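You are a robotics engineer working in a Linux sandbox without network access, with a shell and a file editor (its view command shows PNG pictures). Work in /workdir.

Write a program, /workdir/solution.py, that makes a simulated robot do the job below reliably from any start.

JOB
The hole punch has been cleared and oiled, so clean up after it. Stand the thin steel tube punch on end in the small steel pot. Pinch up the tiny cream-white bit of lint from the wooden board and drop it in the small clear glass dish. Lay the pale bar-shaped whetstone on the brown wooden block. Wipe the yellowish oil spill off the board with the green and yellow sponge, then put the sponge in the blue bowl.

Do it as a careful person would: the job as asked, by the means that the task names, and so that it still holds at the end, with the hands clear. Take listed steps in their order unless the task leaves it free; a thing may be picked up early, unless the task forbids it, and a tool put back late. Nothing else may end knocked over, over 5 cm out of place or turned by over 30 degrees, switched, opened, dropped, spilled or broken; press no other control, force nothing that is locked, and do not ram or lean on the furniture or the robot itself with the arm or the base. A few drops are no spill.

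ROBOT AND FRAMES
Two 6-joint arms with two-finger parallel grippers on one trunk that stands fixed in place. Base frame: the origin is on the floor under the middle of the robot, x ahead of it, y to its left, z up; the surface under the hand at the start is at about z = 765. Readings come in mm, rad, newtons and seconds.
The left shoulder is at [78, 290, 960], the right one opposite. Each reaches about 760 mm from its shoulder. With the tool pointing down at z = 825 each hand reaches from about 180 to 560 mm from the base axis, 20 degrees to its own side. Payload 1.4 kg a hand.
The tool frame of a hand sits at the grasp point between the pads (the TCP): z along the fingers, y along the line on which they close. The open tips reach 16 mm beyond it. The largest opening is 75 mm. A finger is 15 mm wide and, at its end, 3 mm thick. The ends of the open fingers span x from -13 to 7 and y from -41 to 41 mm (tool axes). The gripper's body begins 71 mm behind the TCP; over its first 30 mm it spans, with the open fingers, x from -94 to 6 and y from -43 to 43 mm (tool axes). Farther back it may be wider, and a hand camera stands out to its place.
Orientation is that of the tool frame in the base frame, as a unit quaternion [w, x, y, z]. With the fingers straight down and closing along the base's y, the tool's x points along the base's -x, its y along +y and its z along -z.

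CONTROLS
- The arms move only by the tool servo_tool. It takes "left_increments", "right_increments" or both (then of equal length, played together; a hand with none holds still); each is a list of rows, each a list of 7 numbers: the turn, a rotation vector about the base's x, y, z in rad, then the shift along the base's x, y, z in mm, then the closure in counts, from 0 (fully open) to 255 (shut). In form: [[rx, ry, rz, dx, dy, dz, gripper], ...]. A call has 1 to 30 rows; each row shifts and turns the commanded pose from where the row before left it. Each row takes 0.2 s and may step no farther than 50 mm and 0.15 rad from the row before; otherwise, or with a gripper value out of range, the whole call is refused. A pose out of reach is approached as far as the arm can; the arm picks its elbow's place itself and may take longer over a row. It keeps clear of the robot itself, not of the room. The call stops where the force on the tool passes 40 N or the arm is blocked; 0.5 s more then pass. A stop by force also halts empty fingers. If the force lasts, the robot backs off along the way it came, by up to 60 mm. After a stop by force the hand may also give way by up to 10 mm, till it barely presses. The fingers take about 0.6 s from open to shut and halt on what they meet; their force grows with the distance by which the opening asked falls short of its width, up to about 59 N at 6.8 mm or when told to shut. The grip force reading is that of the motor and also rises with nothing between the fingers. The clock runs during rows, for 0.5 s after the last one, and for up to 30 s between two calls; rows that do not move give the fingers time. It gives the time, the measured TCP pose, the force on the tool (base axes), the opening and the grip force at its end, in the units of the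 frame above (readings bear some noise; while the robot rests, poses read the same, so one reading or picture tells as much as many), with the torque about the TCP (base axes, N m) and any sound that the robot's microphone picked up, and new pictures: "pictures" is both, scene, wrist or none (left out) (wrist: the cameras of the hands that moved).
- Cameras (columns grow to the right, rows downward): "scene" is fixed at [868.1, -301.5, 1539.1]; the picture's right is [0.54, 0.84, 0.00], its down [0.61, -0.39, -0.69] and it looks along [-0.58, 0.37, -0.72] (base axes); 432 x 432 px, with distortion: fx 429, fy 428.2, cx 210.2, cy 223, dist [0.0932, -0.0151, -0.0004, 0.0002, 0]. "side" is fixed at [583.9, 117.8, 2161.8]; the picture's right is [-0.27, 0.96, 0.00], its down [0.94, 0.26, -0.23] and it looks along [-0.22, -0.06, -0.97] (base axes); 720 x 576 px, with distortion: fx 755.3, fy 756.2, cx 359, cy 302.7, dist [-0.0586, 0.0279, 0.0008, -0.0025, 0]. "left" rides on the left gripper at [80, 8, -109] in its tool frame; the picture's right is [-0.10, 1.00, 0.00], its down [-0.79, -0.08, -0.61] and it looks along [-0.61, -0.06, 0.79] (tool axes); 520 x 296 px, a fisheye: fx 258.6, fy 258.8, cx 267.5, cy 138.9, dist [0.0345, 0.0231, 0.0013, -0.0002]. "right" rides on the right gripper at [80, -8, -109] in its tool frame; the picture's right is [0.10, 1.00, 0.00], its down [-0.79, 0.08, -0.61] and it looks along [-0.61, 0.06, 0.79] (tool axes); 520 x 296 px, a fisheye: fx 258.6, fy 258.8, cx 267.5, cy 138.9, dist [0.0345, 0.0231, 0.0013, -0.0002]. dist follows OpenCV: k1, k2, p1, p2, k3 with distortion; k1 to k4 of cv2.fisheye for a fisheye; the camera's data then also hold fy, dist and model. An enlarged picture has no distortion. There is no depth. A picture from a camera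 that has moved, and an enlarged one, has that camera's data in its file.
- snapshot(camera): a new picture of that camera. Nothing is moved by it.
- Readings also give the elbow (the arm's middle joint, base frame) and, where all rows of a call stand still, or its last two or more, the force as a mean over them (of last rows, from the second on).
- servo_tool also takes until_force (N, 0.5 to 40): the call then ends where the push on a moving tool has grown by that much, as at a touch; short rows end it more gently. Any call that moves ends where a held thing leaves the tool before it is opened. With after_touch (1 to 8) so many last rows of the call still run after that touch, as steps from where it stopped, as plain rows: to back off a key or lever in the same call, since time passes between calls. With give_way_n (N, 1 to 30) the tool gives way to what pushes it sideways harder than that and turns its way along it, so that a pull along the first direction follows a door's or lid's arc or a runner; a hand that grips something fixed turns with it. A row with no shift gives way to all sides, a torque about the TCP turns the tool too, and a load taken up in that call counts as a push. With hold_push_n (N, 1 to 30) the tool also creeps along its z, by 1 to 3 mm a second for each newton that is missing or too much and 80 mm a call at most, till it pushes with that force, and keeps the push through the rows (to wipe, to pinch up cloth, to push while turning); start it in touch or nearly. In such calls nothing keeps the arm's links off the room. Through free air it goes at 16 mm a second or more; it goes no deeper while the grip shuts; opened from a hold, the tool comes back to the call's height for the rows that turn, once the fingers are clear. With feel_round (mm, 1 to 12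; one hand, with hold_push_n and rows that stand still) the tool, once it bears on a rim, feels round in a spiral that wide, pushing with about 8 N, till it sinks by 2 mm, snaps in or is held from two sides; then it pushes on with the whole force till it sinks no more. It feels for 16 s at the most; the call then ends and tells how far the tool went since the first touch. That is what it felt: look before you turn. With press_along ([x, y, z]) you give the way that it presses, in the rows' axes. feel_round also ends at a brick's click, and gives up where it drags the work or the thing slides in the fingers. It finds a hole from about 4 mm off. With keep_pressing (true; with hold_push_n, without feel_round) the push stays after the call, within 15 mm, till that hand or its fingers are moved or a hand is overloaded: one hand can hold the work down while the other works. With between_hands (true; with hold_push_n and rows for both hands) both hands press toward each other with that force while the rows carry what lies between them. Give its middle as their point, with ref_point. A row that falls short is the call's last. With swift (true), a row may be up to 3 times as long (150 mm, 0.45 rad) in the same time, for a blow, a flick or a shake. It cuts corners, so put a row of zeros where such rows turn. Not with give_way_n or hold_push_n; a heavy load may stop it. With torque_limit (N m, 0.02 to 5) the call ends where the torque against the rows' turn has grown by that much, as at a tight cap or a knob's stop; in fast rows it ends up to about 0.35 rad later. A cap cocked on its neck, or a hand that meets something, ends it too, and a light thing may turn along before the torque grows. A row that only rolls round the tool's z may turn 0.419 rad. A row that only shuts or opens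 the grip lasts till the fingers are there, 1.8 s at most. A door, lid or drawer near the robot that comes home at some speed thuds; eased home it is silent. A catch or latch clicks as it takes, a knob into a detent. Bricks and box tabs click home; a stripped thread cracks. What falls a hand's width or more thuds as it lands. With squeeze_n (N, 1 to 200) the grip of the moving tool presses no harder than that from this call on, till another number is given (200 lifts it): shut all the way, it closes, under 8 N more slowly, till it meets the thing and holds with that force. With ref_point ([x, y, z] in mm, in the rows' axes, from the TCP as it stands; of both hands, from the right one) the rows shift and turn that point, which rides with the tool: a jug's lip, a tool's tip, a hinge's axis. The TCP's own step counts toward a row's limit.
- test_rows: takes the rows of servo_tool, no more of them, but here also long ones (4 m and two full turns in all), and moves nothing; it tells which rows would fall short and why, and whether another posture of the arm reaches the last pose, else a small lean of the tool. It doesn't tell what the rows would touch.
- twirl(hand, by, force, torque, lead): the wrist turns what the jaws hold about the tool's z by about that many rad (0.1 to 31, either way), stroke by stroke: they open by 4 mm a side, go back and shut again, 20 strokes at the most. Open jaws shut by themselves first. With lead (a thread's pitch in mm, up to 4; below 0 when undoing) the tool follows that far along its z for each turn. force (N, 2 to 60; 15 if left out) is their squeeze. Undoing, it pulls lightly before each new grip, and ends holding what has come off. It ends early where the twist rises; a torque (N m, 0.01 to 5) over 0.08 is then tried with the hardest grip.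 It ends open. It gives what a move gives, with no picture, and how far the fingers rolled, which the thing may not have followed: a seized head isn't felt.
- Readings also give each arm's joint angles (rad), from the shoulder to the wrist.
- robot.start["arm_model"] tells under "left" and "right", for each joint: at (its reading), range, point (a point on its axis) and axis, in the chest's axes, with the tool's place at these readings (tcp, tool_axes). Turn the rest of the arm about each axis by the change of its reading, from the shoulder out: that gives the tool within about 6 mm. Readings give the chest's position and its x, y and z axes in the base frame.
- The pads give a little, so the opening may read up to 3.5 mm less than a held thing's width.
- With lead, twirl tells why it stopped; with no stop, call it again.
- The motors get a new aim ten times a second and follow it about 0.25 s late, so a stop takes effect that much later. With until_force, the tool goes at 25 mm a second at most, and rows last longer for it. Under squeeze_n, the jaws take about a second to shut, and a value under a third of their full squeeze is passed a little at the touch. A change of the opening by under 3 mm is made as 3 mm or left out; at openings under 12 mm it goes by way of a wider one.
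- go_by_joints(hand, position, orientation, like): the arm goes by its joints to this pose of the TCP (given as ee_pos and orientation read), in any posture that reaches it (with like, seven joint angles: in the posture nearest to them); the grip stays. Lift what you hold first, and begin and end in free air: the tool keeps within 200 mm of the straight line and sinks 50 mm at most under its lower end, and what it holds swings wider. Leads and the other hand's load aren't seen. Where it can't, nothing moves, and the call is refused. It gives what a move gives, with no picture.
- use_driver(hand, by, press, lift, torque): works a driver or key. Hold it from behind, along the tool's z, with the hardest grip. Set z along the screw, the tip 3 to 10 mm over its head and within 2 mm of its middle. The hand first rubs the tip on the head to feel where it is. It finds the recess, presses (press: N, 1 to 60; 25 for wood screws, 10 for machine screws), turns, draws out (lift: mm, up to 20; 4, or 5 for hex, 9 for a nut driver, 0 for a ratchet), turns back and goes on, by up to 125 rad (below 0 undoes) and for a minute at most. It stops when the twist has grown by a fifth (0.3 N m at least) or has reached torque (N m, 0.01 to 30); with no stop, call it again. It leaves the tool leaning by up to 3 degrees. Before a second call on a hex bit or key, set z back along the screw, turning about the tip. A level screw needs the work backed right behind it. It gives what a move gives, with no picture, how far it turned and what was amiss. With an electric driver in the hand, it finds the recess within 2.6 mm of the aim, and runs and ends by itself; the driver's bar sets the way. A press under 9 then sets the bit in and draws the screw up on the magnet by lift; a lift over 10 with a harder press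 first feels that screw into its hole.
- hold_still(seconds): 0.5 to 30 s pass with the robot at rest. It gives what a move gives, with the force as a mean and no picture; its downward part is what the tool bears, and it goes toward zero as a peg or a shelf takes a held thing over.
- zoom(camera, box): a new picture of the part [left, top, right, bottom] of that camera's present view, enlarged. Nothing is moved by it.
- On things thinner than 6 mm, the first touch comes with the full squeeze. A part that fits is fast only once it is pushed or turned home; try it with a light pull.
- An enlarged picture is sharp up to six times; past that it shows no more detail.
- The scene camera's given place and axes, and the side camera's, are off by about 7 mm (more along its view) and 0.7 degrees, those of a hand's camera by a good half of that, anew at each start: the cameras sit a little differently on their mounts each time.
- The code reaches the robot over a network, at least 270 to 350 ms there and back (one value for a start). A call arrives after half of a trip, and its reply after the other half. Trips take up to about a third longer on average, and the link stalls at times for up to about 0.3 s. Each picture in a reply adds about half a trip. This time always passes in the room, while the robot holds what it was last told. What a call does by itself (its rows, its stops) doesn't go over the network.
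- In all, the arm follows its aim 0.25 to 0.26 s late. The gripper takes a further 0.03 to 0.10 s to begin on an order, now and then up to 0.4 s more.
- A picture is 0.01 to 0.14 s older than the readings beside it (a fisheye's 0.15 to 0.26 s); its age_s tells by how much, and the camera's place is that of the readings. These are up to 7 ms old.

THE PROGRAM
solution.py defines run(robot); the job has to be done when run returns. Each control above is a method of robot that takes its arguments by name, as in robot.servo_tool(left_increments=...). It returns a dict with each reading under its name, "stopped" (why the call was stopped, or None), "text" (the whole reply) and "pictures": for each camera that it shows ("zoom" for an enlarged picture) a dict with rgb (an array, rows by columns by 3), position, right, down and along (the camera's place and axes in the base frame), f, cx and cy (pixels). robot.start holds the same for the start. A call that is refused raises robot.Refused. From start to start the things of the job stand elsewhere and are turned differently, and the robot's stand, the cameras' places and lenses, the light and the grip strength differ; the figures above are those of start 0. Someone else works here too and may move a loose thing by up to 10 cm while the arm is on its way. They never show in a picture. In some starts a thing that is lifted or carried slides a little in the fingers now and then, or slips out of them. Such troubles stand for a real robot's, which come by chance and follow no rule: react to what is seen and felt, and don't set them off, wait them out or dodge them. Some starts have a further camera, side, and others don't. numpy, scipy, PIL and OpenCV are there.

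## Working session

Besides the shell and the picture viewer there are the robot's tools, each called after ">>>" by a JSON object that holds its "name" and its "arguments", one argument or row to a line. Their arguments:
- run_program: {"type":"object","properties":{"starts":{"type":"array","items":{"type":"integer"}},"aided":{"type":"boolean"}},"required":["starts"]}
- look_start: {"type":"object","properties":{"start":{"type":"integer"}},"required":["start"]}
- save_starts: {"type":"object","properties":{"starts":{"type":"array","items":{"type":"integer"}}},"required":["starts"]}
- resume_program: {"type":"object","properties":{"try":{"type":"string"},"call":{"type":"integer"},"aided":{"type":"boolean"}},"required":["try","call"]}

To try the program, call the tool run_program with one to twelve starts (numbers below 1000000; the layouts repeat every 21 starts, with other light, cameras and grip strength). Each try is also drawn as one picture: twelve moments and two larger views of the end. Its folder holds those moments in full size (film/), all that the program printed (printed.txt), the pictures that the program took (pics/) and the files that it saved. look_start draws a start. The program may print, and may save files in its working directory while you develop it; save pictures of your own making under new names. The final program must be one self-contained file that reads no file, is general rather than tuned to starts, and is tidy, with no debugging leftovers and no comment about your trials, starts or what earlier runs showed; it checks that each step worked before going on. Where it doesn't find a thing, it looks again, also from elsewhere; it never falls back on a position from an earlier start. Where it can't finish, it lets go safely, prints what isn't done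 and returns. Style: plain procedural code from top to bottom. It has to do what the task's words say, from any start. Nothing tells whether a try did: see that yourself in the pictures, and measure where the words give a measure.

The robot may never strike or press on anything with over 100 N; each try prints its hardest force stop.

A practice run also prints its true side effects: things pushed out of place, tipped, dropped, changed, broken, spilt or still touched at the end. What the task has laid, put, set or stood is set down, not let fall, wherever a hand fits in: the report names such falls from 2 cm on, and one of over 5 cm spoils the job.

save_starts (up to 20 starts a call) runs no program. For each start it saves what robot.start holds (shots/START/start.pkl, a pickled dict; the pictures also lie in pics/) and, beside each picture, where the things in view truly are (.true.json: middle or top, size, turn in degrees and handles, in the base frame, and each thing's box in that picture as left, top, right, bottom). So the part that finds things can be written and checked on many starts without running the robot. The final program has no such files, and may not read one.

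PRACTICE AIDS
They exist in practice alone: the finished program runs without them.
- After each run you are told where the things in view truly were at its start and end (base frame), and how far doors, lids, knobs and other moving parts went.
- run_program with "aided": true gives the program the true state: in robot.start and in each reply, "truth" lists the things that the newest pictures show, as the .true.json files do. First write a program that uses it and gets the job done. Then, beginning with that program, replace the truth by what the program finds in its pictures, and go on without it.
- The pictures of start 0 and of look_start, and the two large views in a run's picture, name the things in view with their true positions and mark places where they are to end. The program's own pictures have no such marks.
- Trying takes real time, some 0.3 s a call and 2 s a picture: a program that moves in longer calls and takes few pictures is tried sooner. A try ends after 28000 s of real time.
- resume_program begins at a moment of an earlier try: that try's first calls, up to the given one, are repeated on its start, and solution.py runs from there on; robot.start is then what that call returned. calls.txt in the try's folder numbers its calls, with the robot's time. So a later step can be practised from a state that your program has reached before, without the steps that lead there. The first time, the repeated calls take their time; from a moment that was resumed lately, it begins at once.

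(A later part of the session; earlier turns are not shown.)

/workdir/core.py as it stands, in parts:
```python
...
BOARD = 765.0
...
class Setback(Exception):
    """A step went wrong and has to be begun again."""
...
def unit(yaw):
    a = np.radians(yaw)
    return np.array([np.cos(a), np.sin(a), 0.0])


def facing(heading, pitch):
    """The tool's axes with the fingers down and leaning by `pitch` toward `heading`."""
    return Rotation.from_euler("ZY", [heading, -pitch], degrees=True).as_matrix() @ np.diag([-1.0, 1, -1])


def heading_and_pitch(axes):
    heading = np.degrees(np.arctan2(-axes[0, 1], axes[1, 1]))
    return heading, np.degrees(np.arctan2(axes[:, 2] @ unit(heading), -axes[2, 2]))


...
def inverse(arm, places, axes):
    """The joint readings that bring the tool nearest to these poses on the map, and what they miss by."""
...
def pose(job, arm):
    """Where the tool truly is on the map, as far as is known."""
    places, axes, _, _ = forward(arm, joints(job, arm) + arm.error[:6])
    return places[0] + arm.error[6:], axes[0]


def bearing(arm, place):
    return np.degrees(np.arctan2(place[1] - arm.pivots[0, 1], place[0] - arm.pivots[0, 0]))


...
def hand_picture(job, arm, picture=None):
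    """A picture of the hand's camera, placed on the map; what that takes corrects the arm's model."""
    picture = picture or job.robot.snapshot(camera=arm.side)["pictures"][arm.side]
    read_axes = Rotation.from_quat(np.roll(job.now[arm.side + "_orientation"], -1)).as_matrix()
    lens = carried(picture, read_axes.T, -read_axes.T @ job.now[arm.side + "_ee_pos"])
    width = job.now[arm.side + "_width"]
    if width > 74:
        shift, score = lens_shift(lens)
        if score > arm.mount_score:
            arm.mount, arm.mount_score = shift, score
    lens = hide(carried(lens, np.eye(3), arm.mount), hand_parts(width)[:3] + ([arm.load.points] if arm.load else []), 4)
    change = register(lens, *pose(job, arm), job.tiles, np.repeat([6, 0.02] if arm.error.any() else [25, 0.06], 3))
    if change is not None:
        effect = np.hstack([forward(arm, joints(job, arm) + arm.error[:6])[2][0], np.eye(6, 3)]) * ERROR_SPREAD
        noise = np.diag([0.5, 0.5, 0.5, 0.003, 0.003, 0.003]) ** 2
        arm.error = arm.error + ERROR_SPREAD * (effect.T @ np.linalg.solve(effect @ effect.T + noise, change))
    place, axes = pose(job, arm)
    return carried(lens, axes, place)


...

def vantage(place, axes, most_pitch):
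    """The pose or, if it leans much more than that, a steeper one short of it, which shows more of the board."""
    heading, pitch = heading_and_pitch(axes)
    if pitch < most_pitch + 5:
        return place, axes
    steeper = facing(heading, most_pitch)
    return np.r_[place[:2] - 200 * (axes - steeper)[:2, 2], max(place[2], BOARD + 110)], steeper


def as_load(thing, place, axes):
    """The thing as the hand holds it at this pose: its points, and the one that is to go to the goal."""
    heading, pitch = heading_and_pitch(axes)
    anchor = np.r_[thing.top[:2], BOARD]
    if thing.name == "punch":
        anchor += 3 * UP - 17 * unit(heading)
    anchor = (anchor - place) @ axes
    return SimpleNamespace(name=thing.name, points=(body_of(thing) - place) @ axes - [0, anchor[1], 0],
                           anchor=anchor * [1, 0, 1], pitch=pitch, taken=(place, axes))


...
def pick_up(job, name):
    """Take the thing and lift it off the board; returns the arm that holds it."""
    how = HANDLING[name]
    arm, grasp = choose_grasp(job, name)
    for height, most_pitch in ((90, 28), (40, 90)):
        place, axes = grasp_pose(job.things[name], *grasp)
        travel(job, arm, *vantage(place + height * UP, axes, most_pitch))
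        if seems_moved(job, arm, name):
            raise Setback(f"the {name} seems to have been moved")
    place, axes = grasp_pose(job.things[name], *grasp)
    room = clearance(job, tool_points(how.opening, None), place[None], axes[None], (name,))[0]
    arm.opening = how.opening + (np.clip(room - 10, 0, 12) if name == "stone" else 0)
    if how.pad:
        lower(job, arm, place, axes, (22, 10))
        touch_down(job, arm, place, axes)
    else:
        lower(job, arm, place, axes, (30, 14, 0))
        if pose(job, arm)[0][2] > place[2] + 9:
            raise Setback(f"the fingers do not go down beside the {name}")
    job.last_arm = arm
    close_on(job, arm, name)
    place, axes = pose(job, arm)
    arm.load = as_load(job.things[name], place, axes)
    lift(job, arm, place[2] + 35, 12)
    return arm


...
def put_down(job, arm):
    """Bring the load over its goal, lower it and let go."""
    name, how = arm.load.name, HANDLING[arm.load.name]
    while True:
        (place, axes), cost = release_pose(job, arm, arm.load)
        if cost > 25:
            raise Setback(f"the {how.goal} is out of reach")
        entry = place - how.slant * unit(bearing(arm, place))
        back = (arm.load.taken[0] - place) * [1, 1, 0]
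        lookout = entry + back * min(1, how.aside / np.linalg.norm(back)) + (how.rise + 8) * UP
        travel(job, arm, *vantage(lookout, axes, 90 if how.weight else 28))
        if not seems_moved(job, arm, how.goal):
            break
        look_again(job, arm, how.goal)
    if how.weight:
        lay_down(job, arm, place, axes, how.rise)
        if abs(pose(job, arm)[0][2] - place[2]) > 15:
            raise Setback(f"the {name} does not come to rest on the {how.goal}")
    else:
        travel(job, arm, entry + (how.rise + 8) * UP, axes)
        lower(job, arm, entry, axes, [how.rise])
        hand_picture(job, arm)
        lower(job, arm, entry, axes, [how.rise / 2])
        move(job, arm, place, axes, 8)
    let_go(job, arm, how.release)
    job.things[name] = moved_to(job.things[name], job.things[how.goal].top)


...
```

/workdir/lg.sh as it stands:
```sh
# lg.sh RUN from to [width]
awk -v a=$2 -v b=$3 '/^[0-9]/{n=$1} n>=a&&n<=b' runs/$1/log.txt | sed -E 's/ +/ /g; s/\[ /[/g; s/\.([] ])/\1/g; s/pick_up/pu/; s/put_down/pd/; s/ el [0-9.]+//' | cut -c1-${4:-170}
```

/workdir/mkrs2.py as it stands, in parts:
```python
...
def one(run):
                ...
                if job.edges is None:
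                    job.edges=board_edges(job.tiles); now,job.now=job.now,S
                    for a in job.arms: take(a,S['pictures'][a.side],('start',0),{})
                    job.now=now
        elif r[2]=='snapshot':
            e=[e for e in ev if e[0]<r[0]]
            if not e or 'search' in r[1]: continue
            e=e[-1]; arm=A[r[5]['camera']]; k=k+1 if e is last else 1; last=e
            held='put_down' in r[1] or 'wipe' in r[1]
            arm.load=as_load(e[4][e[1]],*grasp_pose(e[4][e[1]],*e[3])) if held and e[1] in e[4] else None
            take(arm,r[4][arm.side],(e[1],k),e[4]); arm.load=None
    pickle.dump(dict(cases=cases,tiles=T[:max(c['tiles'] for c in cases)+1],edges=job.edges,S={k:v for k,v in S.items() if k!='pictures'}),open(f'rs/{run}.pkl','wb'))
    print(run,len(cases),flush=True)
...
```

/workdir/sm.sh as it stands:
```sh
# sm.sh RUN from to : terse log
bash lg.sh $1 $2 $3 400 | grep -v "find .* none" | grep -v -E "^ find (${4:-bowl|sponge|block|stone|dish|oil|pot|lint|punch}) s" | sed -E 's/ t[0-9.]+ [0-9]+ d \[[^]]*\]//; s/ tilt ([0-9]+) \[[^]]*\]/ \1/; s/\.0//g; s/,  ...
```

```bash
cd /workdir && python - <<'E'
s=open('core.py').read()
a=s.index('def vantage'); b=s.index('def as_load')
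s=s[:a]+'''def vantage(arm, place, axes, most_pitch):
    """The pose or, if it leans much more than that, a steeper one short of it, which shows more of the board."""
    heading, pitch = heading_and_pitch(axes)
    if pitch < most_pitch + 5:
        return place, axes
    steeper, short = facing(heading, most_pitch), 2.5 * (pitch - most_pitch) + np.arange(0, 120, 10)
    places = np.r_[place[:2], max(place[2], BOARD + 110)] - np.outer(short, unit(bearing(arm, place)))
    q, miss = inverse(arm, places, np.array([steeper] * len(short)))
    return places[(short + 10 * miss + 500 * (1 - q[:, 2]).clip(0)).argmin()], steeper


'''+s[b:]
s=s.replace('*vantage(place + height','*vantage(arm, place + height').replace('*vantage(lookout','*vantage(arm, lookout')
old='''    picture = picture or job.robot.snapshot(camera=arm.side)["pictures"][arm.side]
'''
new='''    if not picture and not arm.weight:
        job.now = job.robot.hold_still(seconds=1.5)  # the view of a stretched arm takes that long to settle
    picture = picture or job.robot.snapshot(camera=arm.side)["pictures"][arm.side]
'''
assert old in s; s=s.replace(old,new)
old='''        if pose(job, arm)[0][2] > place[2] + 9:
            raise Setback(f"the fingers do not'''
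assert old in s; s=s.replace(old,old.replace('+ 9','+ 7'))
open('core.py','w').write(s)
E
awk 'length>120{print FILENAME": "FNR}' core.py; cat core.py shim.py > solution.py; grep -n "def servo" -A16 core.py | head -30
```

```text
504:def servo(job, arm, steps, **options):
505-    """Play these turns and shifts. A lost load is a setback, and so is a stop, unless the arm has merely sagged."""
506-    rows = [[*map(float, step), round(255 * (1 - arm.opening / 75))] for step in steps]
507-    for first in range(0, len(rows), 30):
508-        job.now = job.robot.servo_tool(**{arm.side + "_increments": rows[first:first + 30]}, **options)
509-        if arm.load and job.now[arm.side + "_width"] < HANDLING[arm.load.name].widths[0]:
510-            name, arm.load, arm.weight = arm.load.name, None, 0
511-            job.things[name] = moved_to(job.things[name], pose(job, arm)[0])
512-            raise Setback(f"the {name} left the fingers")
513-        if job.now["stopped"] and arm.weight and "blocked" in job.now["stopped"]:
514-            return
515-        if job.now["stopped"]:
516-            arm.weight = 0
517-            raise Setback(job.now["stopped"])
518-
519-
520-def move(job, arm, place, axes, speed=40):
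```

>>> {"name": "run_program", "arguments": {
  "starts": [52509,115518,186,177,198,207]
}}

```text
start 52509: the program ran to its end; ended at 387 s after 199 calls; force stops 0; side effects: none; picture: runs/057_start52509/film.png
truly, at the start (base frame, mm): fine hole punch middle [368.0, -290.0, 768.0], turned 64.0 degrees; tool pot middle [611.0, -233.0, 793.0], turned -69.0 degrees; glass dish middle [500.0, -37.0, 774.0], turned -90.0 degrees; whetstone middle [599.0, 80.0, 788.0], turned 0.0 degrees; burnishing block middle [613.0, -115.0, 776.0], turned -144.0 degrees; sponge middle [352.0, 279.0, 781.0]; water bowl middle [598.0, 275.0, 793.0], turned -159.0 degrees; cobbler's hammer middle [501.0, -448.0, 778.0], turned 46.0 degrees; looped strap middle [604.0, -332.0, 774.0], its own corners [[254.0, -258.0, 761.0], [485.0, -631.0, 791.0], [766.0, -377.0, 765.0], [755.0, -215.0, 766.0]], 96% lying open
truly, at the end (base frame, mm): fine hole punch middle [634.0, -241.0, 808.0], turned -34.0 degrees; tool pot middle [614.0, -232.0, 793.0], turned -68.0 degrees; glass dish middle [500.0, -37.0, 774.0], turned -90.0 degrees; whetstone middle [617.0, -115.0, 809.0], turned 36.0 degrees; burnishing block middle [613.0, -115.0, 776.0], turned -144.0 degrees; sponge middle [599.0, 275.0, 800.0]; water bowl middle [598.0, 275.0, 793.0], turned -159.0 degrees; stitched belt middle [415.0, -520.0, 775.0], its own corners [[394.0, -34.0, 766.0], [350.0, -1016.0, 770.0], [466.0, -793.0, 779.0], [429.0, -366.0, 766.0]], 100% lying open; brown paper middle [420.0, 751.0, 769.0], its own corners [[348.0, 810.0, 774.0], [388.0, 676.0, 780.0], [478.0, 687.0, 785.0], [463.0, 835.0, 774.0]], 100% lying open; belt blank middle [488.0, -615.0, 734.0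], its own corners [[911.0, -614.0, 771.0], [273.0, -616.0, 758.0], [276.0, -535.0, 464.0], [912.0, -632.0, 772.0]], 100% lying open; belt blank middle [494.0, -607.0, 728.0], its own corners [[847.0, -580.0, 768.0], [247.0, -585.0, 436.0], [266.0, -633.0, 751.0], [936.0, -604.0, 770.0]], 100% lying open; belt blank middle [474.0, -657.0, 721.0], its own corners [[900.0, -634.0, 773.0], [240.0, -617.0, 418.0], [245.0, -668.0, 715.0], [470.0, -681.0, 779.0]], 100% lying open; belt blank middle [509.0, -572.0, 726.0], its own corners [[627.0, -539.0, 781.0], [461.0, -604.0, 797.0], [289.0, -529.0, 424.0], [961.0, -578.0, 764.0]], 100% lying open; belt blank middle [506.0, -609.0, 737.0], its own corners [[919.0, -587.0, 766.0], [295.0, -559.0, 505.0], [295.0, -577.0, 502.0], [679.0, -624.0, 767.0]], 100% lying open; belt blank middle [499.0, -634.0, 731.0], its own corners [[925.0, -622.0, 770.0], [276.0, -528.0, 482.0], [269.0, -627.0, 671.0], [808.0, -656.0, 767.0]], 100% lying open; cobbler's hammer middle [501.0, -448.0, 778.0], turned 46.0 degrees
truly, parts that move: spark wheel turns from 0 (shut) to 360 (open) degrees: -0 at the start, -0 to -0 on the way, -0 at the end; gas lever slides from 0 (shut) to 3 (open) mm: -0 at the start, -0 to -0 on the way, -0 at the end
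Setback with the stone: the block is not plain to see
All done.

start 115518: the program ran to its end; ended at 360 s after 165 calls; force stops 0; side effects: none; picture: runs/057_start115518/film.png
truly, at the start (base frame, mm): fine hole punch middle [368.0, -240.0, 768.0], turned 64.0 degrees; tool pot middle [511.0, -217.0, 790.0], turned -17.0 degrees; glass dish middle [500.0, 13.0, 774.0], turned -90.0 degrees; whetstone middle [599.0, 130.0, 788.0], turned 0.0 degrees; burnishing block middle [636.0, -95.0, 776.0], turned -8.0 degrees; sponge middle [326.0, 261.0, 781.0]; water bowl middle [570.0, 236.0, 793.0], turned -178.0 degrees
truly, at the end (base frame, mm): fine hole punch middle [528.0, -214.0, 807.0], turned 8.0 degrees; tool pot middle [511.0, -217.0, 790.0], turned -17.0 degrees; bit of lint middle [506.0, 11.0, 773.0], turned -74.0 degrees; glass dish middle [500.0, 13.0, 774.0], turned -90.0 degrees; whetstone middle [634.0, -94.0, 809.0], turned -38.0 degrees; burnishing block middle [636.0, -95.0, 776.0], turned -8.0 degrees; sponge middle [566.0, 249.0, 801.0]; water bowl middle [564.0, 249.0, 793.0], turned 174.0 degrees; stitched belt middle [415.0, -470.0, 775.0], its own corners [[394.0, 16.0, 766.0], [350.0, -966.0, 770.0], [466.0, -743.0, 779.0], [430.0, -316.0, 766.0]], 100% lying open; belt blank middle [488.0, -565.0, 734.0], its own corners [[911.0, -563.0, 771.0], [273.0, -566.0, 758.0], [276.0, -485.0, 464.0], [912.0, -581.0, 772.0]], 100% lying open; belt blank middle [494.0, -557.0, 728.0], its own corners [[848.0, -530.0, 768.0], [247.0, -535.0, 436.0], [266.0, -583.0, 751.0], [937.0, -554.0, 770.0]], 100% lying open; belt blank middle [474.0, -607.0, 721.0], its own corners [[900.0, -584.0, 773.0], [240.0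, -567.0, 418.0], [245.0, -618.0, 715.0], [470.0, -631.0, 779.0]], 100% lying open; belt blank middle [451.0, -648.0, 716.0], its own corners [[719.0, -498.0, 785.0], [224.0, -608.0, 366.0], [632.0, -718.0, 777.0], [700.0, -707.0, 778.0]], 99% lying open; belt blank middle [500.0, -584.0, 731.0], its own corners [[926.0, -572.0, 770.0], [276.0, -478.0, 482.0], [269.0, -577.0, 671.0], [808.0, -606.0, 767.0]], 100% lying open; belt blank middle [495.0, -591.0, 724.0], its own corners [[949.0, -605.0, 771.0], [260.0, -516.0, 409.0], [253.0, -532.0, 406.0], [587.0, -618.0, 779.0]], 100% lying open; belt blank middle [498.0, -621.0, 730.0], its own corners [[915.0, -594.0, 772.0], [232.0, -584.0, 436.0], [230.0, -634.0, 670.0], [400.0, -658.0, 782.0]], 100% lying open
Setback with the stone: the fingers do not go down beside the stone
All done.

start 186: the program ran to its end; ended at 340 s after 152 calls; force stops 0; side effects: none; picture: runs/057_start186/film.png
truly, at the start (base frame, mm): fine hole punch middle [368.0, -240.0, 768.0], turned 64.0 degrees; tool pot middle [511.0, -217.0, 790.0], turned -17.0 degrees; glass dish middle [500.0, 13.0, 774.0], turned -90.0 degrees; whetstone middle [599.0, 130.0, 788.0], turned 0.0 degrees; burnishing block middle [636.0, -95.0, 776.0], turned -8.0 degrees; sponge middle [326.0, 261.0, 781.0]; water bowl middle [570.0, 236.0, 793.0], turned -178.0 degrees
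truly, at the end (base frame, mm): fine hole punch middle [528.0, -214.0, 807.0], turned 2.0 degrees; tool pot middle [511.0, -217.0, 790.0], turned -17.0 degrees; bit of lint middle [501.0, 12.0, 773.0], turned -76.0 degrees; glass dish middle [500.0, 13.0, 774.0], turned -90.0 degrees; whetstone middle [627.0, -87.0, 809.0], turned -38.0 degrees; burnishing block middle [636.0, -95.0, 776.0], turned -9.0 degrees; sponge middle [571.0, 237.0, 801.0]; water bowl middle [570.0, 237.0, 793.0], turned -178.0 degrees; stitched belt middle [415.0, -470.0, 775.0], its own corners [[394.0, 16.0, 766.0], [350.0, -966.0, 770.0], [466.0, -743.0, 779.0], [430.0, -316.0, 766.0]], 100% lying open; belt blank middle [488.0, -565.0, 734.0], its own corners [[911.0, -563.0, 771.0], [273.0, -566.0, 758.0], [276.0, -485.0, 464.0], [912.0, -581.0, 772.0]], 100% lying open; belt blank middle [494.0, -557.0, 728.0], its own corners [[848.0, -530.0, 768.0], [247.0, -535.0, 436.0], [266.0, -583.0, 751.0], [937.0, -554.0, 770.0]], 100% lying open; belt blank middle [474.0, -607.0, 721.0], its own corners [[900.0, -584.0, 773.0], [240.0, -567.0, 418.0], [245.0, -618.0, 715.0], [470.0, -631.0, 779.0]], 100% lying open; belt blank middle [451.0, -648.0, 716.0], its own corners [[719.0, -498.0, 785.0], [224.0, -608.0, 366.0], [632.0, -718.0, 777.0], [700.0, -707.0, 778.0]], 99% lying open; belt blank middle [495.0, -591.0, 724.0], its own corners [[949.0, -605.0, 771.0], [260.0, -516.0, 409.0], [253.0, -532.0, 406.0], [587.0, -618.0, 779.0]], 100% lying open; belt blank middle [500.0, -584.0, 731.0], its own corners [[926.0, -572.0, 770.0], [276.0, -478.0, 482.0], [269.0, -577.0, 671.0], [808.0, -606.0, 767.0]], 100% lying open; belt blank middle [498.0, -621.0, 730.0], its own corners [[915.0, -594.0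, 772.0], [232.0, -584.0, 436.0], [230.0, -634.0, 670.0], [400.0, -658.0, 782.0]], 100% lying open
truly, parts that move: spark wheel turns from 0 (shut) to 360 (open) degrees: -0 at the start, -0 to -0 on the way, -0 at the end; gas lever slides from 0 (shut) to 3 (open) mm: -0 at the start, -0 to -0 on the way, -0 at the end
All done.

start 177: the program ran to its end; ended at 353 s after 174 calls; force stops 0; side effects: none; picture: runs/057_start177/film.png
truly, at the start (base frame, mm): fine hole punch middle [368.0, -290.0, 768.0], turned 64.0 degrees; tool pot middle [611.0, -233.0, 793.0], turned -69.0 degrees; glass dish middle [500.0, -37.0, 774.0], turned -90.0 degrees; whetstone middle [599.0, 80.0, 788.0], turned 0.0 degrees; burnishing block middle [613.0, -115.0, 776.0], turned -144.0 degrees; sponge middle [352.0, 279.0, 781.0]; water bowl middle [598.0, 275.0, 793.0], turned -159.0 degrees; cobbler's hammer middle [501.0, -448.0, 778.0], turned 46.0 degrees; looped strap middle [604.0, -332.0, 774.0], its own corners [[254.0, -258.0, 761.0], [485.0, -631.0, 791.0], [766.0, -377.0, 765.0], [755.0, -215.0, 766.0]], 96% lying open
truly, at the end (base frame, mm): fine hole punch middle [630.0, -238.0, 808.0], turned -14.0 degrees; tool pot middle [611.0, -233.0, 793.0], turned -69.0 degrees; bit of lint middle [506.0, -43.0, 773.0], turned -83.0 degrees; glass dish middle [500.0, -37.0, 774.0], turned -90.0 degrees; whetstone middle [609.0, -109.0, 809.0], turned 14.0 degrees; burnishing block middle [613.0, -115.0, 776.0], turned -144.0 degrees; sponge middle [600.0, 275.0, 799.0]; water bowl middle [598.0, 275.0, 793.0], turned -159.0 degrees; stitched belt middle [415.0, -520.0, 775.0], its own corners [[394.0, -34.0, 766.0], [350.0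, -1016.0, 770.0], [466.0, -793.0, 779.0], [429.0, -366.0, 766.0]], 100% lying open; brown paper middle [420.0, 751.0, 769.0], its own corners [[348.0, 810.0, 774.0], [388.0, 676.0, 780.0], [478.0, 687.0, 785.0], [463.0, 835.0, 774.0]], 100% lying open; belt blank middle [488.0, -615.0, 734.0], its own corners [[911.0, -614.0, 771.0], [273.0, -616.0, 758.0], [276.0, -535.0, 464.0], [912.0, -632.0, 772.0]], 100% lying open; belt blank middle [494.0, -607.0, 728.0], its own corners [[847.0, -580.0, 768.0], [247.0, -585.0, 436.0], [266.0, -633.0, 751.0], [936.0, -604.0, 770.0]], 100% lying open; belt blank middle [474.0, -657.0, 721.0], its own corners [[900.0, -634.0, 773.0], [240.0, -617.0, 418.0], [245.0, -668.0, 715.0], [470.0, -681.0, 779.0]], 100% lying open; cobbler's hammer middle [501.0, -448.0, 778.0], turned 46.0 degrees; belt blank middle [509.0, -572.0, 726.0], its own corners [[627.0, -539.0, 781.0], [461.0, -604.0, 797.0], [289.0, -529.0, 424.0], [961.0, -578.0, 764.0]], 100% lying open; belt blank middle [451.0, -698.0, 716.0], its own corners [[718.0, -548.0, 785.0], [224.0, -658.0, 366.0], [632.0, -768.0, 777.0], [700.0, -758.0, 778.0]], 99% lying open
truly, parts that move: spark wheel turns from 0 (shut) to 360 (open) degrees: -0 at the start, -0 to -0 on the way, -0 at the end; gas lever slides from 0 (shut) to 3 (open) mm: -0 at the start, -0 to -0 on the way, -0 at the end
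All done.

start 198: the program ran to its end; ended at 355 s after 191 calls; force stops 0; side effects: none; picture: runs/057_start198/film.png
truly, at the start (base frame, mm): fine hole punch middle [368.0, -290.0, 768.0], turned 64.0 degrees; tool pot middle [611.0, -233.0, 793.0], turned -69.0 degrees; glass dish middle [500.0, -37.0, 774.0], turned -90.0 degrees; whetstone middle [599.0, 80.0, 788.0], turned 0.0 degrees; burnishing block middle [613.0, -115.0, 776.0], turned -144.0 degrees; sponge middle [352.0, 279.0, 781.0]; water bowl middle [598.0, 275.0, 793.0], turned -159.0 degrees; cobbler's hammer middle [501.0, -448.0, 778.0], turned 46.0 degrees; looped strap middle [604.0, -332.0, 774.0], its own corners [[254.0, -258.0, 761.0], [485.0, -631.0, 791.0], [766.0, -377.0, 765.0], [755.0, -215.0, 766.0]], 96% lying open
truly, at the end (base frame, mm): fine hole punch middle [631.0, -240.0, 808.0], turned -38.0 degrees; tool pot middle [612.0, -232.0, 793.0], turned -69.0 degrees; glass dish middle [500.0, -37.0, 774.0], turned -90.0 degrees; whetstone middle [613.0, -119.0, 809.0], turned 26.0 degrees; burnishing block middle [613.0, -115.0, 776.0], turned -144.0 degrees; sponge middle [599.0, 274.0, 799.0]; water bowl middle [598.0, 275.0, 793.0], turned -159.0 degrees; stitched belt middle [415.0, -520.0, 775.0], its own corners [[394.0, -34.0, 766.0], [350.0, -1016.0, 770.0], [466.0, -793.0, 779.0], [429.0, -366.0, 766.0]], 100% lying open; belt blank middle [488.0, -615.0, 734.0], its own corners [[911.0, -614.0, 771.0], [273.0, -616.0, 758.0], [276.0, -535.0, 464.0], [912.0, -632.0, 772.0]], 100% lying open; brown paper middle [420.0, 751.0, 769.0], its own corners [[348.0, 810.0, 774.0], [388.0, 676.0, 780.0], [478.0, 687.0, 785.0], [463.0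, 835.0, 774.0]], 100% lying open; belt blank middle [494.0, -607.0, 728.0], its own corners [[847.0, -580.0, 768.0], [247.0, -585.0, 436.0], [266.0, -633.0, 751.0], [936.0, -604.0, 770.0]], 100% lying open; belt blank middle [474.0, -657.0, 721.0], its own corners [[900.0, -634.0, 773.0], [240.0, -617.0, 418.0], [245.0, -668.0, 715.0], [470.0, -681.0, 779.0]], 100% lying open; belt blank middle [506.0, -609.0, 737.0], its own corners [[919.0, -587.0, 766.0], [295.0, -559.0, 505.0], [295.0, -577.0, 502.0], [679.0, -624.0, 767.0]], 100% lying open; belt blank middle [509.0, -572.0, 726.0], its own corners [[627.0, -539.0, 781.0], [461.0, -604.0, 797.0], [289.0, -529.0, 424.0], [961.0, -578.0, 764.0]], 100% lying open; belt blank middle [499.0, -634.0, 731.0], its own corners [[925.0, -622.0, 770.0], [276.0, -528.0, 482.0], [269.0, -627.0, 671.0], [808.0, -656.0, 767.0]], 100% lying open; belt blank middle [451.0, -698.0, 716.0], its own corners [[718.0, -548.0, 785.0], [224.0, -658.0, 366.0], [632.0, -768.0, 777.0], [700.0, -758.0, 778.0]], 99% lying open
truly, parts that move: spark wheel turns from 0 (shut) to 360 (open) degrees: -0 at the start, -0 to -0 on the way, -0 at the end; gas lever slides from 0 (shut) to 3 (open) mm: -0 at the start, -0 to -0 on the way, -0 at the end
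All done.

start 207: the program ran to its end; ended at 351 s after 191 calls; force stops 0; side effects: none; picture: runs/057_start207/film.png
truly, at the start (base frame, mm): fine hole punch middle [368.0, -240.0, 768.0], turned 64.0 degrees; tool pot middle [511.0, -217.0, 790.0], turned -17.0 degrees; glass dish middle [500.0, 13.0, 774.0], turned -90.0 degrees; whetstone middle [599.0, 130.0, 788.0], turned 0.0 degrees; burnishing block middle [636.0, -95.0, 776.0], turned -9.0 degrees; sponge middle [326.0, 261.0, 781.0]; water bowl middle [570.0, 236.0, 793.0], turned -178.0 degrees
truly, at the end (base frame, mm): fine hole punch middle [529.0, -217.0, 808.0], turned 14.0 degrees; tool pot middle [511.0, -217.0, 790.0], turned -17.0 degrees; bit of lint middle [501.0, 12.0, 773.0], turned -78.0 degrees; glass dish middle [500.0, 13.0, 774.0], turned -90.0 degrees; whetstone middle [634.0, -96.0, 809.0], turned -36.0 degrees; burnishing block middle [636.0, -95.0, 776.0], turned -9.0 degrees; sponge middle [571.0, 236.0, 800.0]; water bowl middle [570.0, 236.0, 793.0], turned -178.0 degrees; stitched belt middle [415.0, -470.0, 775.0], its own corners [[394.0, 16.0, 766.0], [350.0, -966.0, 770.0], [466.0, -743.0, 779.0], [429.0, -316.0, 766.0]], 100% lying open; belt blank middle [488.0, -565.0, 734.0], its own corners [[911.0, -564.0, 771.0], [273.0, -566.0, 758.0], [276.0, -485.0, 464.0], [912.0, -582.0, 772.0]], 100% lying open; belt blank middle [474.0, -607.0, 721.0], its own corners [[900.0, -584.0, 773.0], [240.0, -567.0, 418.0], [245.0, -618.0, 715.0], [470.0, -631.0, 779.0]], 100% lying open; belt blank middle [451.0, -648.0, 716.0], its own corners [[719.0, -498.0, 785.0], [224.0, -608.0, 366.0], [632.0, -718.0, 777.0], [700.0, -708.0, 778.0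]], 99% lying open; belt blank middle [494.0, -557.0, 728.0], its own corners [[847.0, -530.0, 768.0], [247.0, -535.0, 436.0], [266.0, -583.0, 751.0], [936.0, -554.0, 770.0]], 100% lying open; belt blank middle [498.0, -621.0, 730.0], its own corners [[915.0, -594.0, 772.0], [232.0, -584.0, 436.0], [230.0, -634.0, 670.0], [400.0, -658.0, 782.0]], 100% lying open; belt blank middle [499.0, -584.0, 731.0], its own corners [[925.0, -572.0, 770.0], [276.0, -478.0, 482.0], [269.0, -577.0, 671.0], [808.0, -606.0, 767.0]], 100% lying open; belt blank middle [495.0, -591.0, 724.0], its own corners [[948.0, -605.0, 771.0], [260.0, -516.0, 409.0], [253.0, -532.0, 406.0], [587.0, -618.0, 779.0]], 100% lying open
truly, parts that move: gas lever slides from 0 (shut) to 3 (open) mm: -0 at the start, -0 to -0 on the way, -0 at the end; spark wheel turns from 0 (shut) to 360 (open) degrees: -0 at the start, -0 to -0 on the way, -0 at the end
All done.
```

```bash
cd /workdir && for s in 52509 115518 186 177 198 207; do echo $s $(grep -E "register|is_in_place" runs/057_start$s/log.txt | sed -E 's/ +is_in_place (\w+) (\w).*/|\1\2|/; s/ +register FAIL/F/; s/ +register \[([^]]*)\].*/\1/' | awk '/^[F|]/{printf "%s ",$0;next}{printf "%.0f ",sqrt($1*$1+$2*$2+$3*$3)}'); done; bash sm.sh 057_start52509 9 36; awk '/is_in_place lint True/{f=1} /is_in_place stone False/{f=0} f' runs/057_start115518/log.txt | grep -v "find " | sed -E 's/ +/ /g; s/\[ /[/g; s/\.([] ])/\1/g; s/pick_up/pu/; s/put_down/pd/; s/ el [0-9.]+//; s/ t[0-9.]+ [0-9]+ d \[[^]]*\]//; s/\.0//g' | cut -c1-150
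```

```text
52509 12 30 7 1 7 4 |punchT| 10 2 2 1 |lintT| 3 F F |stoneF| 1 F F |stoneT| 9 1 1 2 |spongeT|
115518 7 19 5 2 4 3 |punchT| 4 2 3 1 |lintT| 4 F |stoneF| 1 F F |stoneT| 5 2 4 0 |spongeT|
186 11 26 8 2 6 2 |punchT| 8 2 1 1 |lintT| 6 5 5 |stoneT| 8 2 9 1 |spongeT|
177 37 28 12 11 9 2 |punchT| 18 7 8 1 |lintT| 18 5 9 |stoneT| 18 7 9 2 |spongeT|
198 20 21 4 1 2 3 |punchT| 6 1 3 1 |lintT| 3 3 F |stoneT| 1 3 2 1 1 |spongeT|
207 24 15 2 1 4 4 |punchT| 4 2 5 0 1 |lintT| 3 1 F |stoneT| 6 1 7 1 |spongeT|
12 pu/travel r p [373 -273 858] [60 -22 -4] F [1 0 -0] w 75 | to [371 -297 870] err [2 -0 3] 1
 register [1.4 -4.5 -5.6] [-0.3 -0.9 -0 ]
 find punch w [365.2 -308.5 768 ] 60 s0.31
15 pu/travel r p [375 -261 811] [57 -23 -3] F [1 1 2] w 75 | to [377 -289 820] err [1 -1 1] 0.8
 register [0.2 -0.8 -1.2] [-0 -0.4 0.4]
 find punch w [362.5 -313.8 768 ] 63 s0.42
18 pu/lower r p [369 -265 793] [59 -23 -2] F [-1 -0 2] w 30.2 | to [373 -294 802] err [-2 -0 -1] 0.5
19 pu/lower r p [370 -264 782] [59 -23 -3] F [-2 -1 2] w 30.2 | to [373 -294 790] err [-0 0 1] 0.3
20 pu/touch_down r p [374 -263 773] [59 -22 -3] F [-3 -0 4] w 30.2 | to [373 -294 776] err [3 1 5] 0.8
21 pu/touch_down r p [374 -263 773] [59 -22 -3] F [-0 0 5] w 30.2 
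22 pu/close_on/grip r p [375 -265 773] [60 -23 -3] F [-1 0 5] w 5 
23 pu/lift r p [372 -265 795] [60 -23 -3] F [-0 0 0] w 5 | to [376 -294 816] err [-2 -0 -13] 0.5
24 pu/lift r p [374 -264 808] [60 -23 -3] F [2 1 -0] w 5 | to [376 -294 816] err [-0 1 1] 0.3
25 pd/travel r p [464 -247 921] [2 33 4] F [-2 -0 0] w 5 | to [462 -275 908] err [-0 -0 2] 0.4
 register [-2.6 6.1 1.3] [0.6 1.7 0.5]
 is_where_mapped pot True
29 pd/travel r p [602 -237 930] [-1 62 7] F [-5 1 0] w 5 | to [604 -260 908] err [-1 1 2] 0.7
30 pd/lower r p [604 -237 921] [-1 61 7] F [0 1 2] w 5 | to [604 -260 900] err [1 1 1] 0.3
 register [1.5 3.4 -2.3] [0.3 -0.1 0.4]
33 pd/lower r p [601 -240 886] [-0 61 5] F [-0 1 2] w 5 | to [604 -260 864] err [-0 1 -0] 0.4
34 pd r p [616 -239 860] [-0 63 6] F [-3 0 2] w 5 | to [613 -259 828] err [5 0 9] 1.5
35 pd/let_go/grip r p [616 -240 856] [-1 62 6] F [-1 1 2] w 17.9 
36 pd/let_go r p [574 -244 891] [-0 61 5] F [-2 0 -0] w 17.9 | to [580 -263 879] err [-5 -0 -10] 1.6
 is_in_place lint True cpu 42
 choose_grasp left (0, 55, 0)
76 pu/travel l p [539 146 903] [4 32 -5] F [2 0 1] w 75 | to [540 139 887] err [2 -1 4] 1.3
 register [-2.2 1.4 2.6] [0.1 0 0.3]
 is_where_mapped stone True
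80 pu/travel l p [600 125 874] [6 58 -8] F [0 1 2] w 75 | to [604 118 857] err [-1 1 2] 0.4
81 pu/travel l p [602 124 853] [6 58 -8] F [-1 2 3] w 75 | to [604 118 837] err [0 0 -0] 0.2
 register FAIL
 is_where_mapped stone True
85 pu/lower l p [602 124 843] [6 59 -8] F [3 -1 -0] w 50 | to [604 118 827] err [0 -0 1] 0.2
86 pu/lower l p [603 123 829] [7 59 -8] F [-2 0 1] w 50 | to [604 118 811] err [2 -1 3] 0.4
87 pu/lower l p [607 119 823] [8 60 -9] F [-6 3 3] w 49.8 | to [604 118 797] err [6 -4 11] 1.9
88 pu/lower l p [607 120 822] [7 60 -9] F [-6 2 5] w 49.8 | to [604 118 797] err [6 -4 9] 1.8
89 recover/let_go/grip l p [607 120 822] [7 60 -9] F [-3 0 4] w 49.8 
90 recover/let_go l p [556 128 838] [5 56 -6] F [2 1 1] w 50 | to [572 115 851] err [-13 8 -27] 4.5
 recover done
91 survey/park/travel/lift l p [554 128 875] [4 55 -5] F [-5 2 0] w 75 | to [559 123 864] err [-2 0 -3] 0.5
92 survey/park/travel l p [205 536 964] [57 20 -1] F [-2 -4 -3] w 75 | to [209 513 960] err [-2 -2 1] 0.6
```

```bash
cd /workdir && diff core_v7.py core.py | grep '^>' | cut -c3- | sed -n 62,140p; cp core.py core_v8.py; cp core.py solution.py; python -c "
import ast,sys
t=ast.parse(open('solution.py').read()); src=open('solution.py').read()
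import re
for n in t.body:
    if isinstance(n,ast.FunctionDef) and len(re.findall(r'\b'+n.name+r'\b',src))<2: print('unused',n.name)
"; python -c "print([(n,n%21) for n in (200013,210500,221001,231502,242003,252504,263005,273506,284007,294508,305009,315510)])"; ls runs | sed 's/.*start//' | sort -n | uniq | tail -32 | tr '\n' ' '
```

```text
    """The pose or, if it leans much more than that, a steeper one short of it, which shows more of the board."""
    heading, pitch = heading_and_pitch(axes)
    if pitch < most_pitch + 5:
        return place, axes
    steeper, short = facing(heading, most_pitch), 2.5 * (pitch - most_pitch) + np.arange(0, 120, 10)
    places = np.r_[place[:2], max(place[2], BOARD + 110)] - np.outer(short, unit(bearing(arm, place)))
    q, miss = inverse(arm, places, np.array([steeper] * len(short)))
    return places[(short + 10 * miss + 500 * (1 - q[:, 2]).clip(0)).argmin()], steeper


    heading, pitch = heading_and_pitch(axes)
    for height, most_pitch in ((90, 28), (40, 90)):
        travel(job, arm, *vantage(arm, place + height * UP, axes, most_pitch))
    room = clearance(job, tool_points(how.opening, None), place[None], axes[None], (name,))[0]
    arm.opening = how.opening + (np.clip(room - 10, 0, 12) if name == "stone" else 0)
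        if pose(job, arm)[0][2] > place[2] + 7:
        lookout = entry + back * min(1, how.aside / np.linalg.norm(back)) + (how.rise + 8) * UP
        travel(job, arm, *vantage(arm, lookout, axes, 90 if how.weight else 28))
        travel(job, arm, entry + (how.rise + 8) * UP, axes)
unused run
[(200013, 9), (210500, 17), (221001, 18), (231502, 19), (242003, 20), (252504, 0), (263005, 1), (273506, 2), (284007, 3), (294508, 4), (305009, 5), (315510, 6)]
158 160 161 172 177 179 181 186 198 207 210 1243 2576 3909 4233 5571 6910 7244 8583 9912 10502 21005 31507 42008 52509 63010 73511 84013 94516 105017 115518 126019 
```

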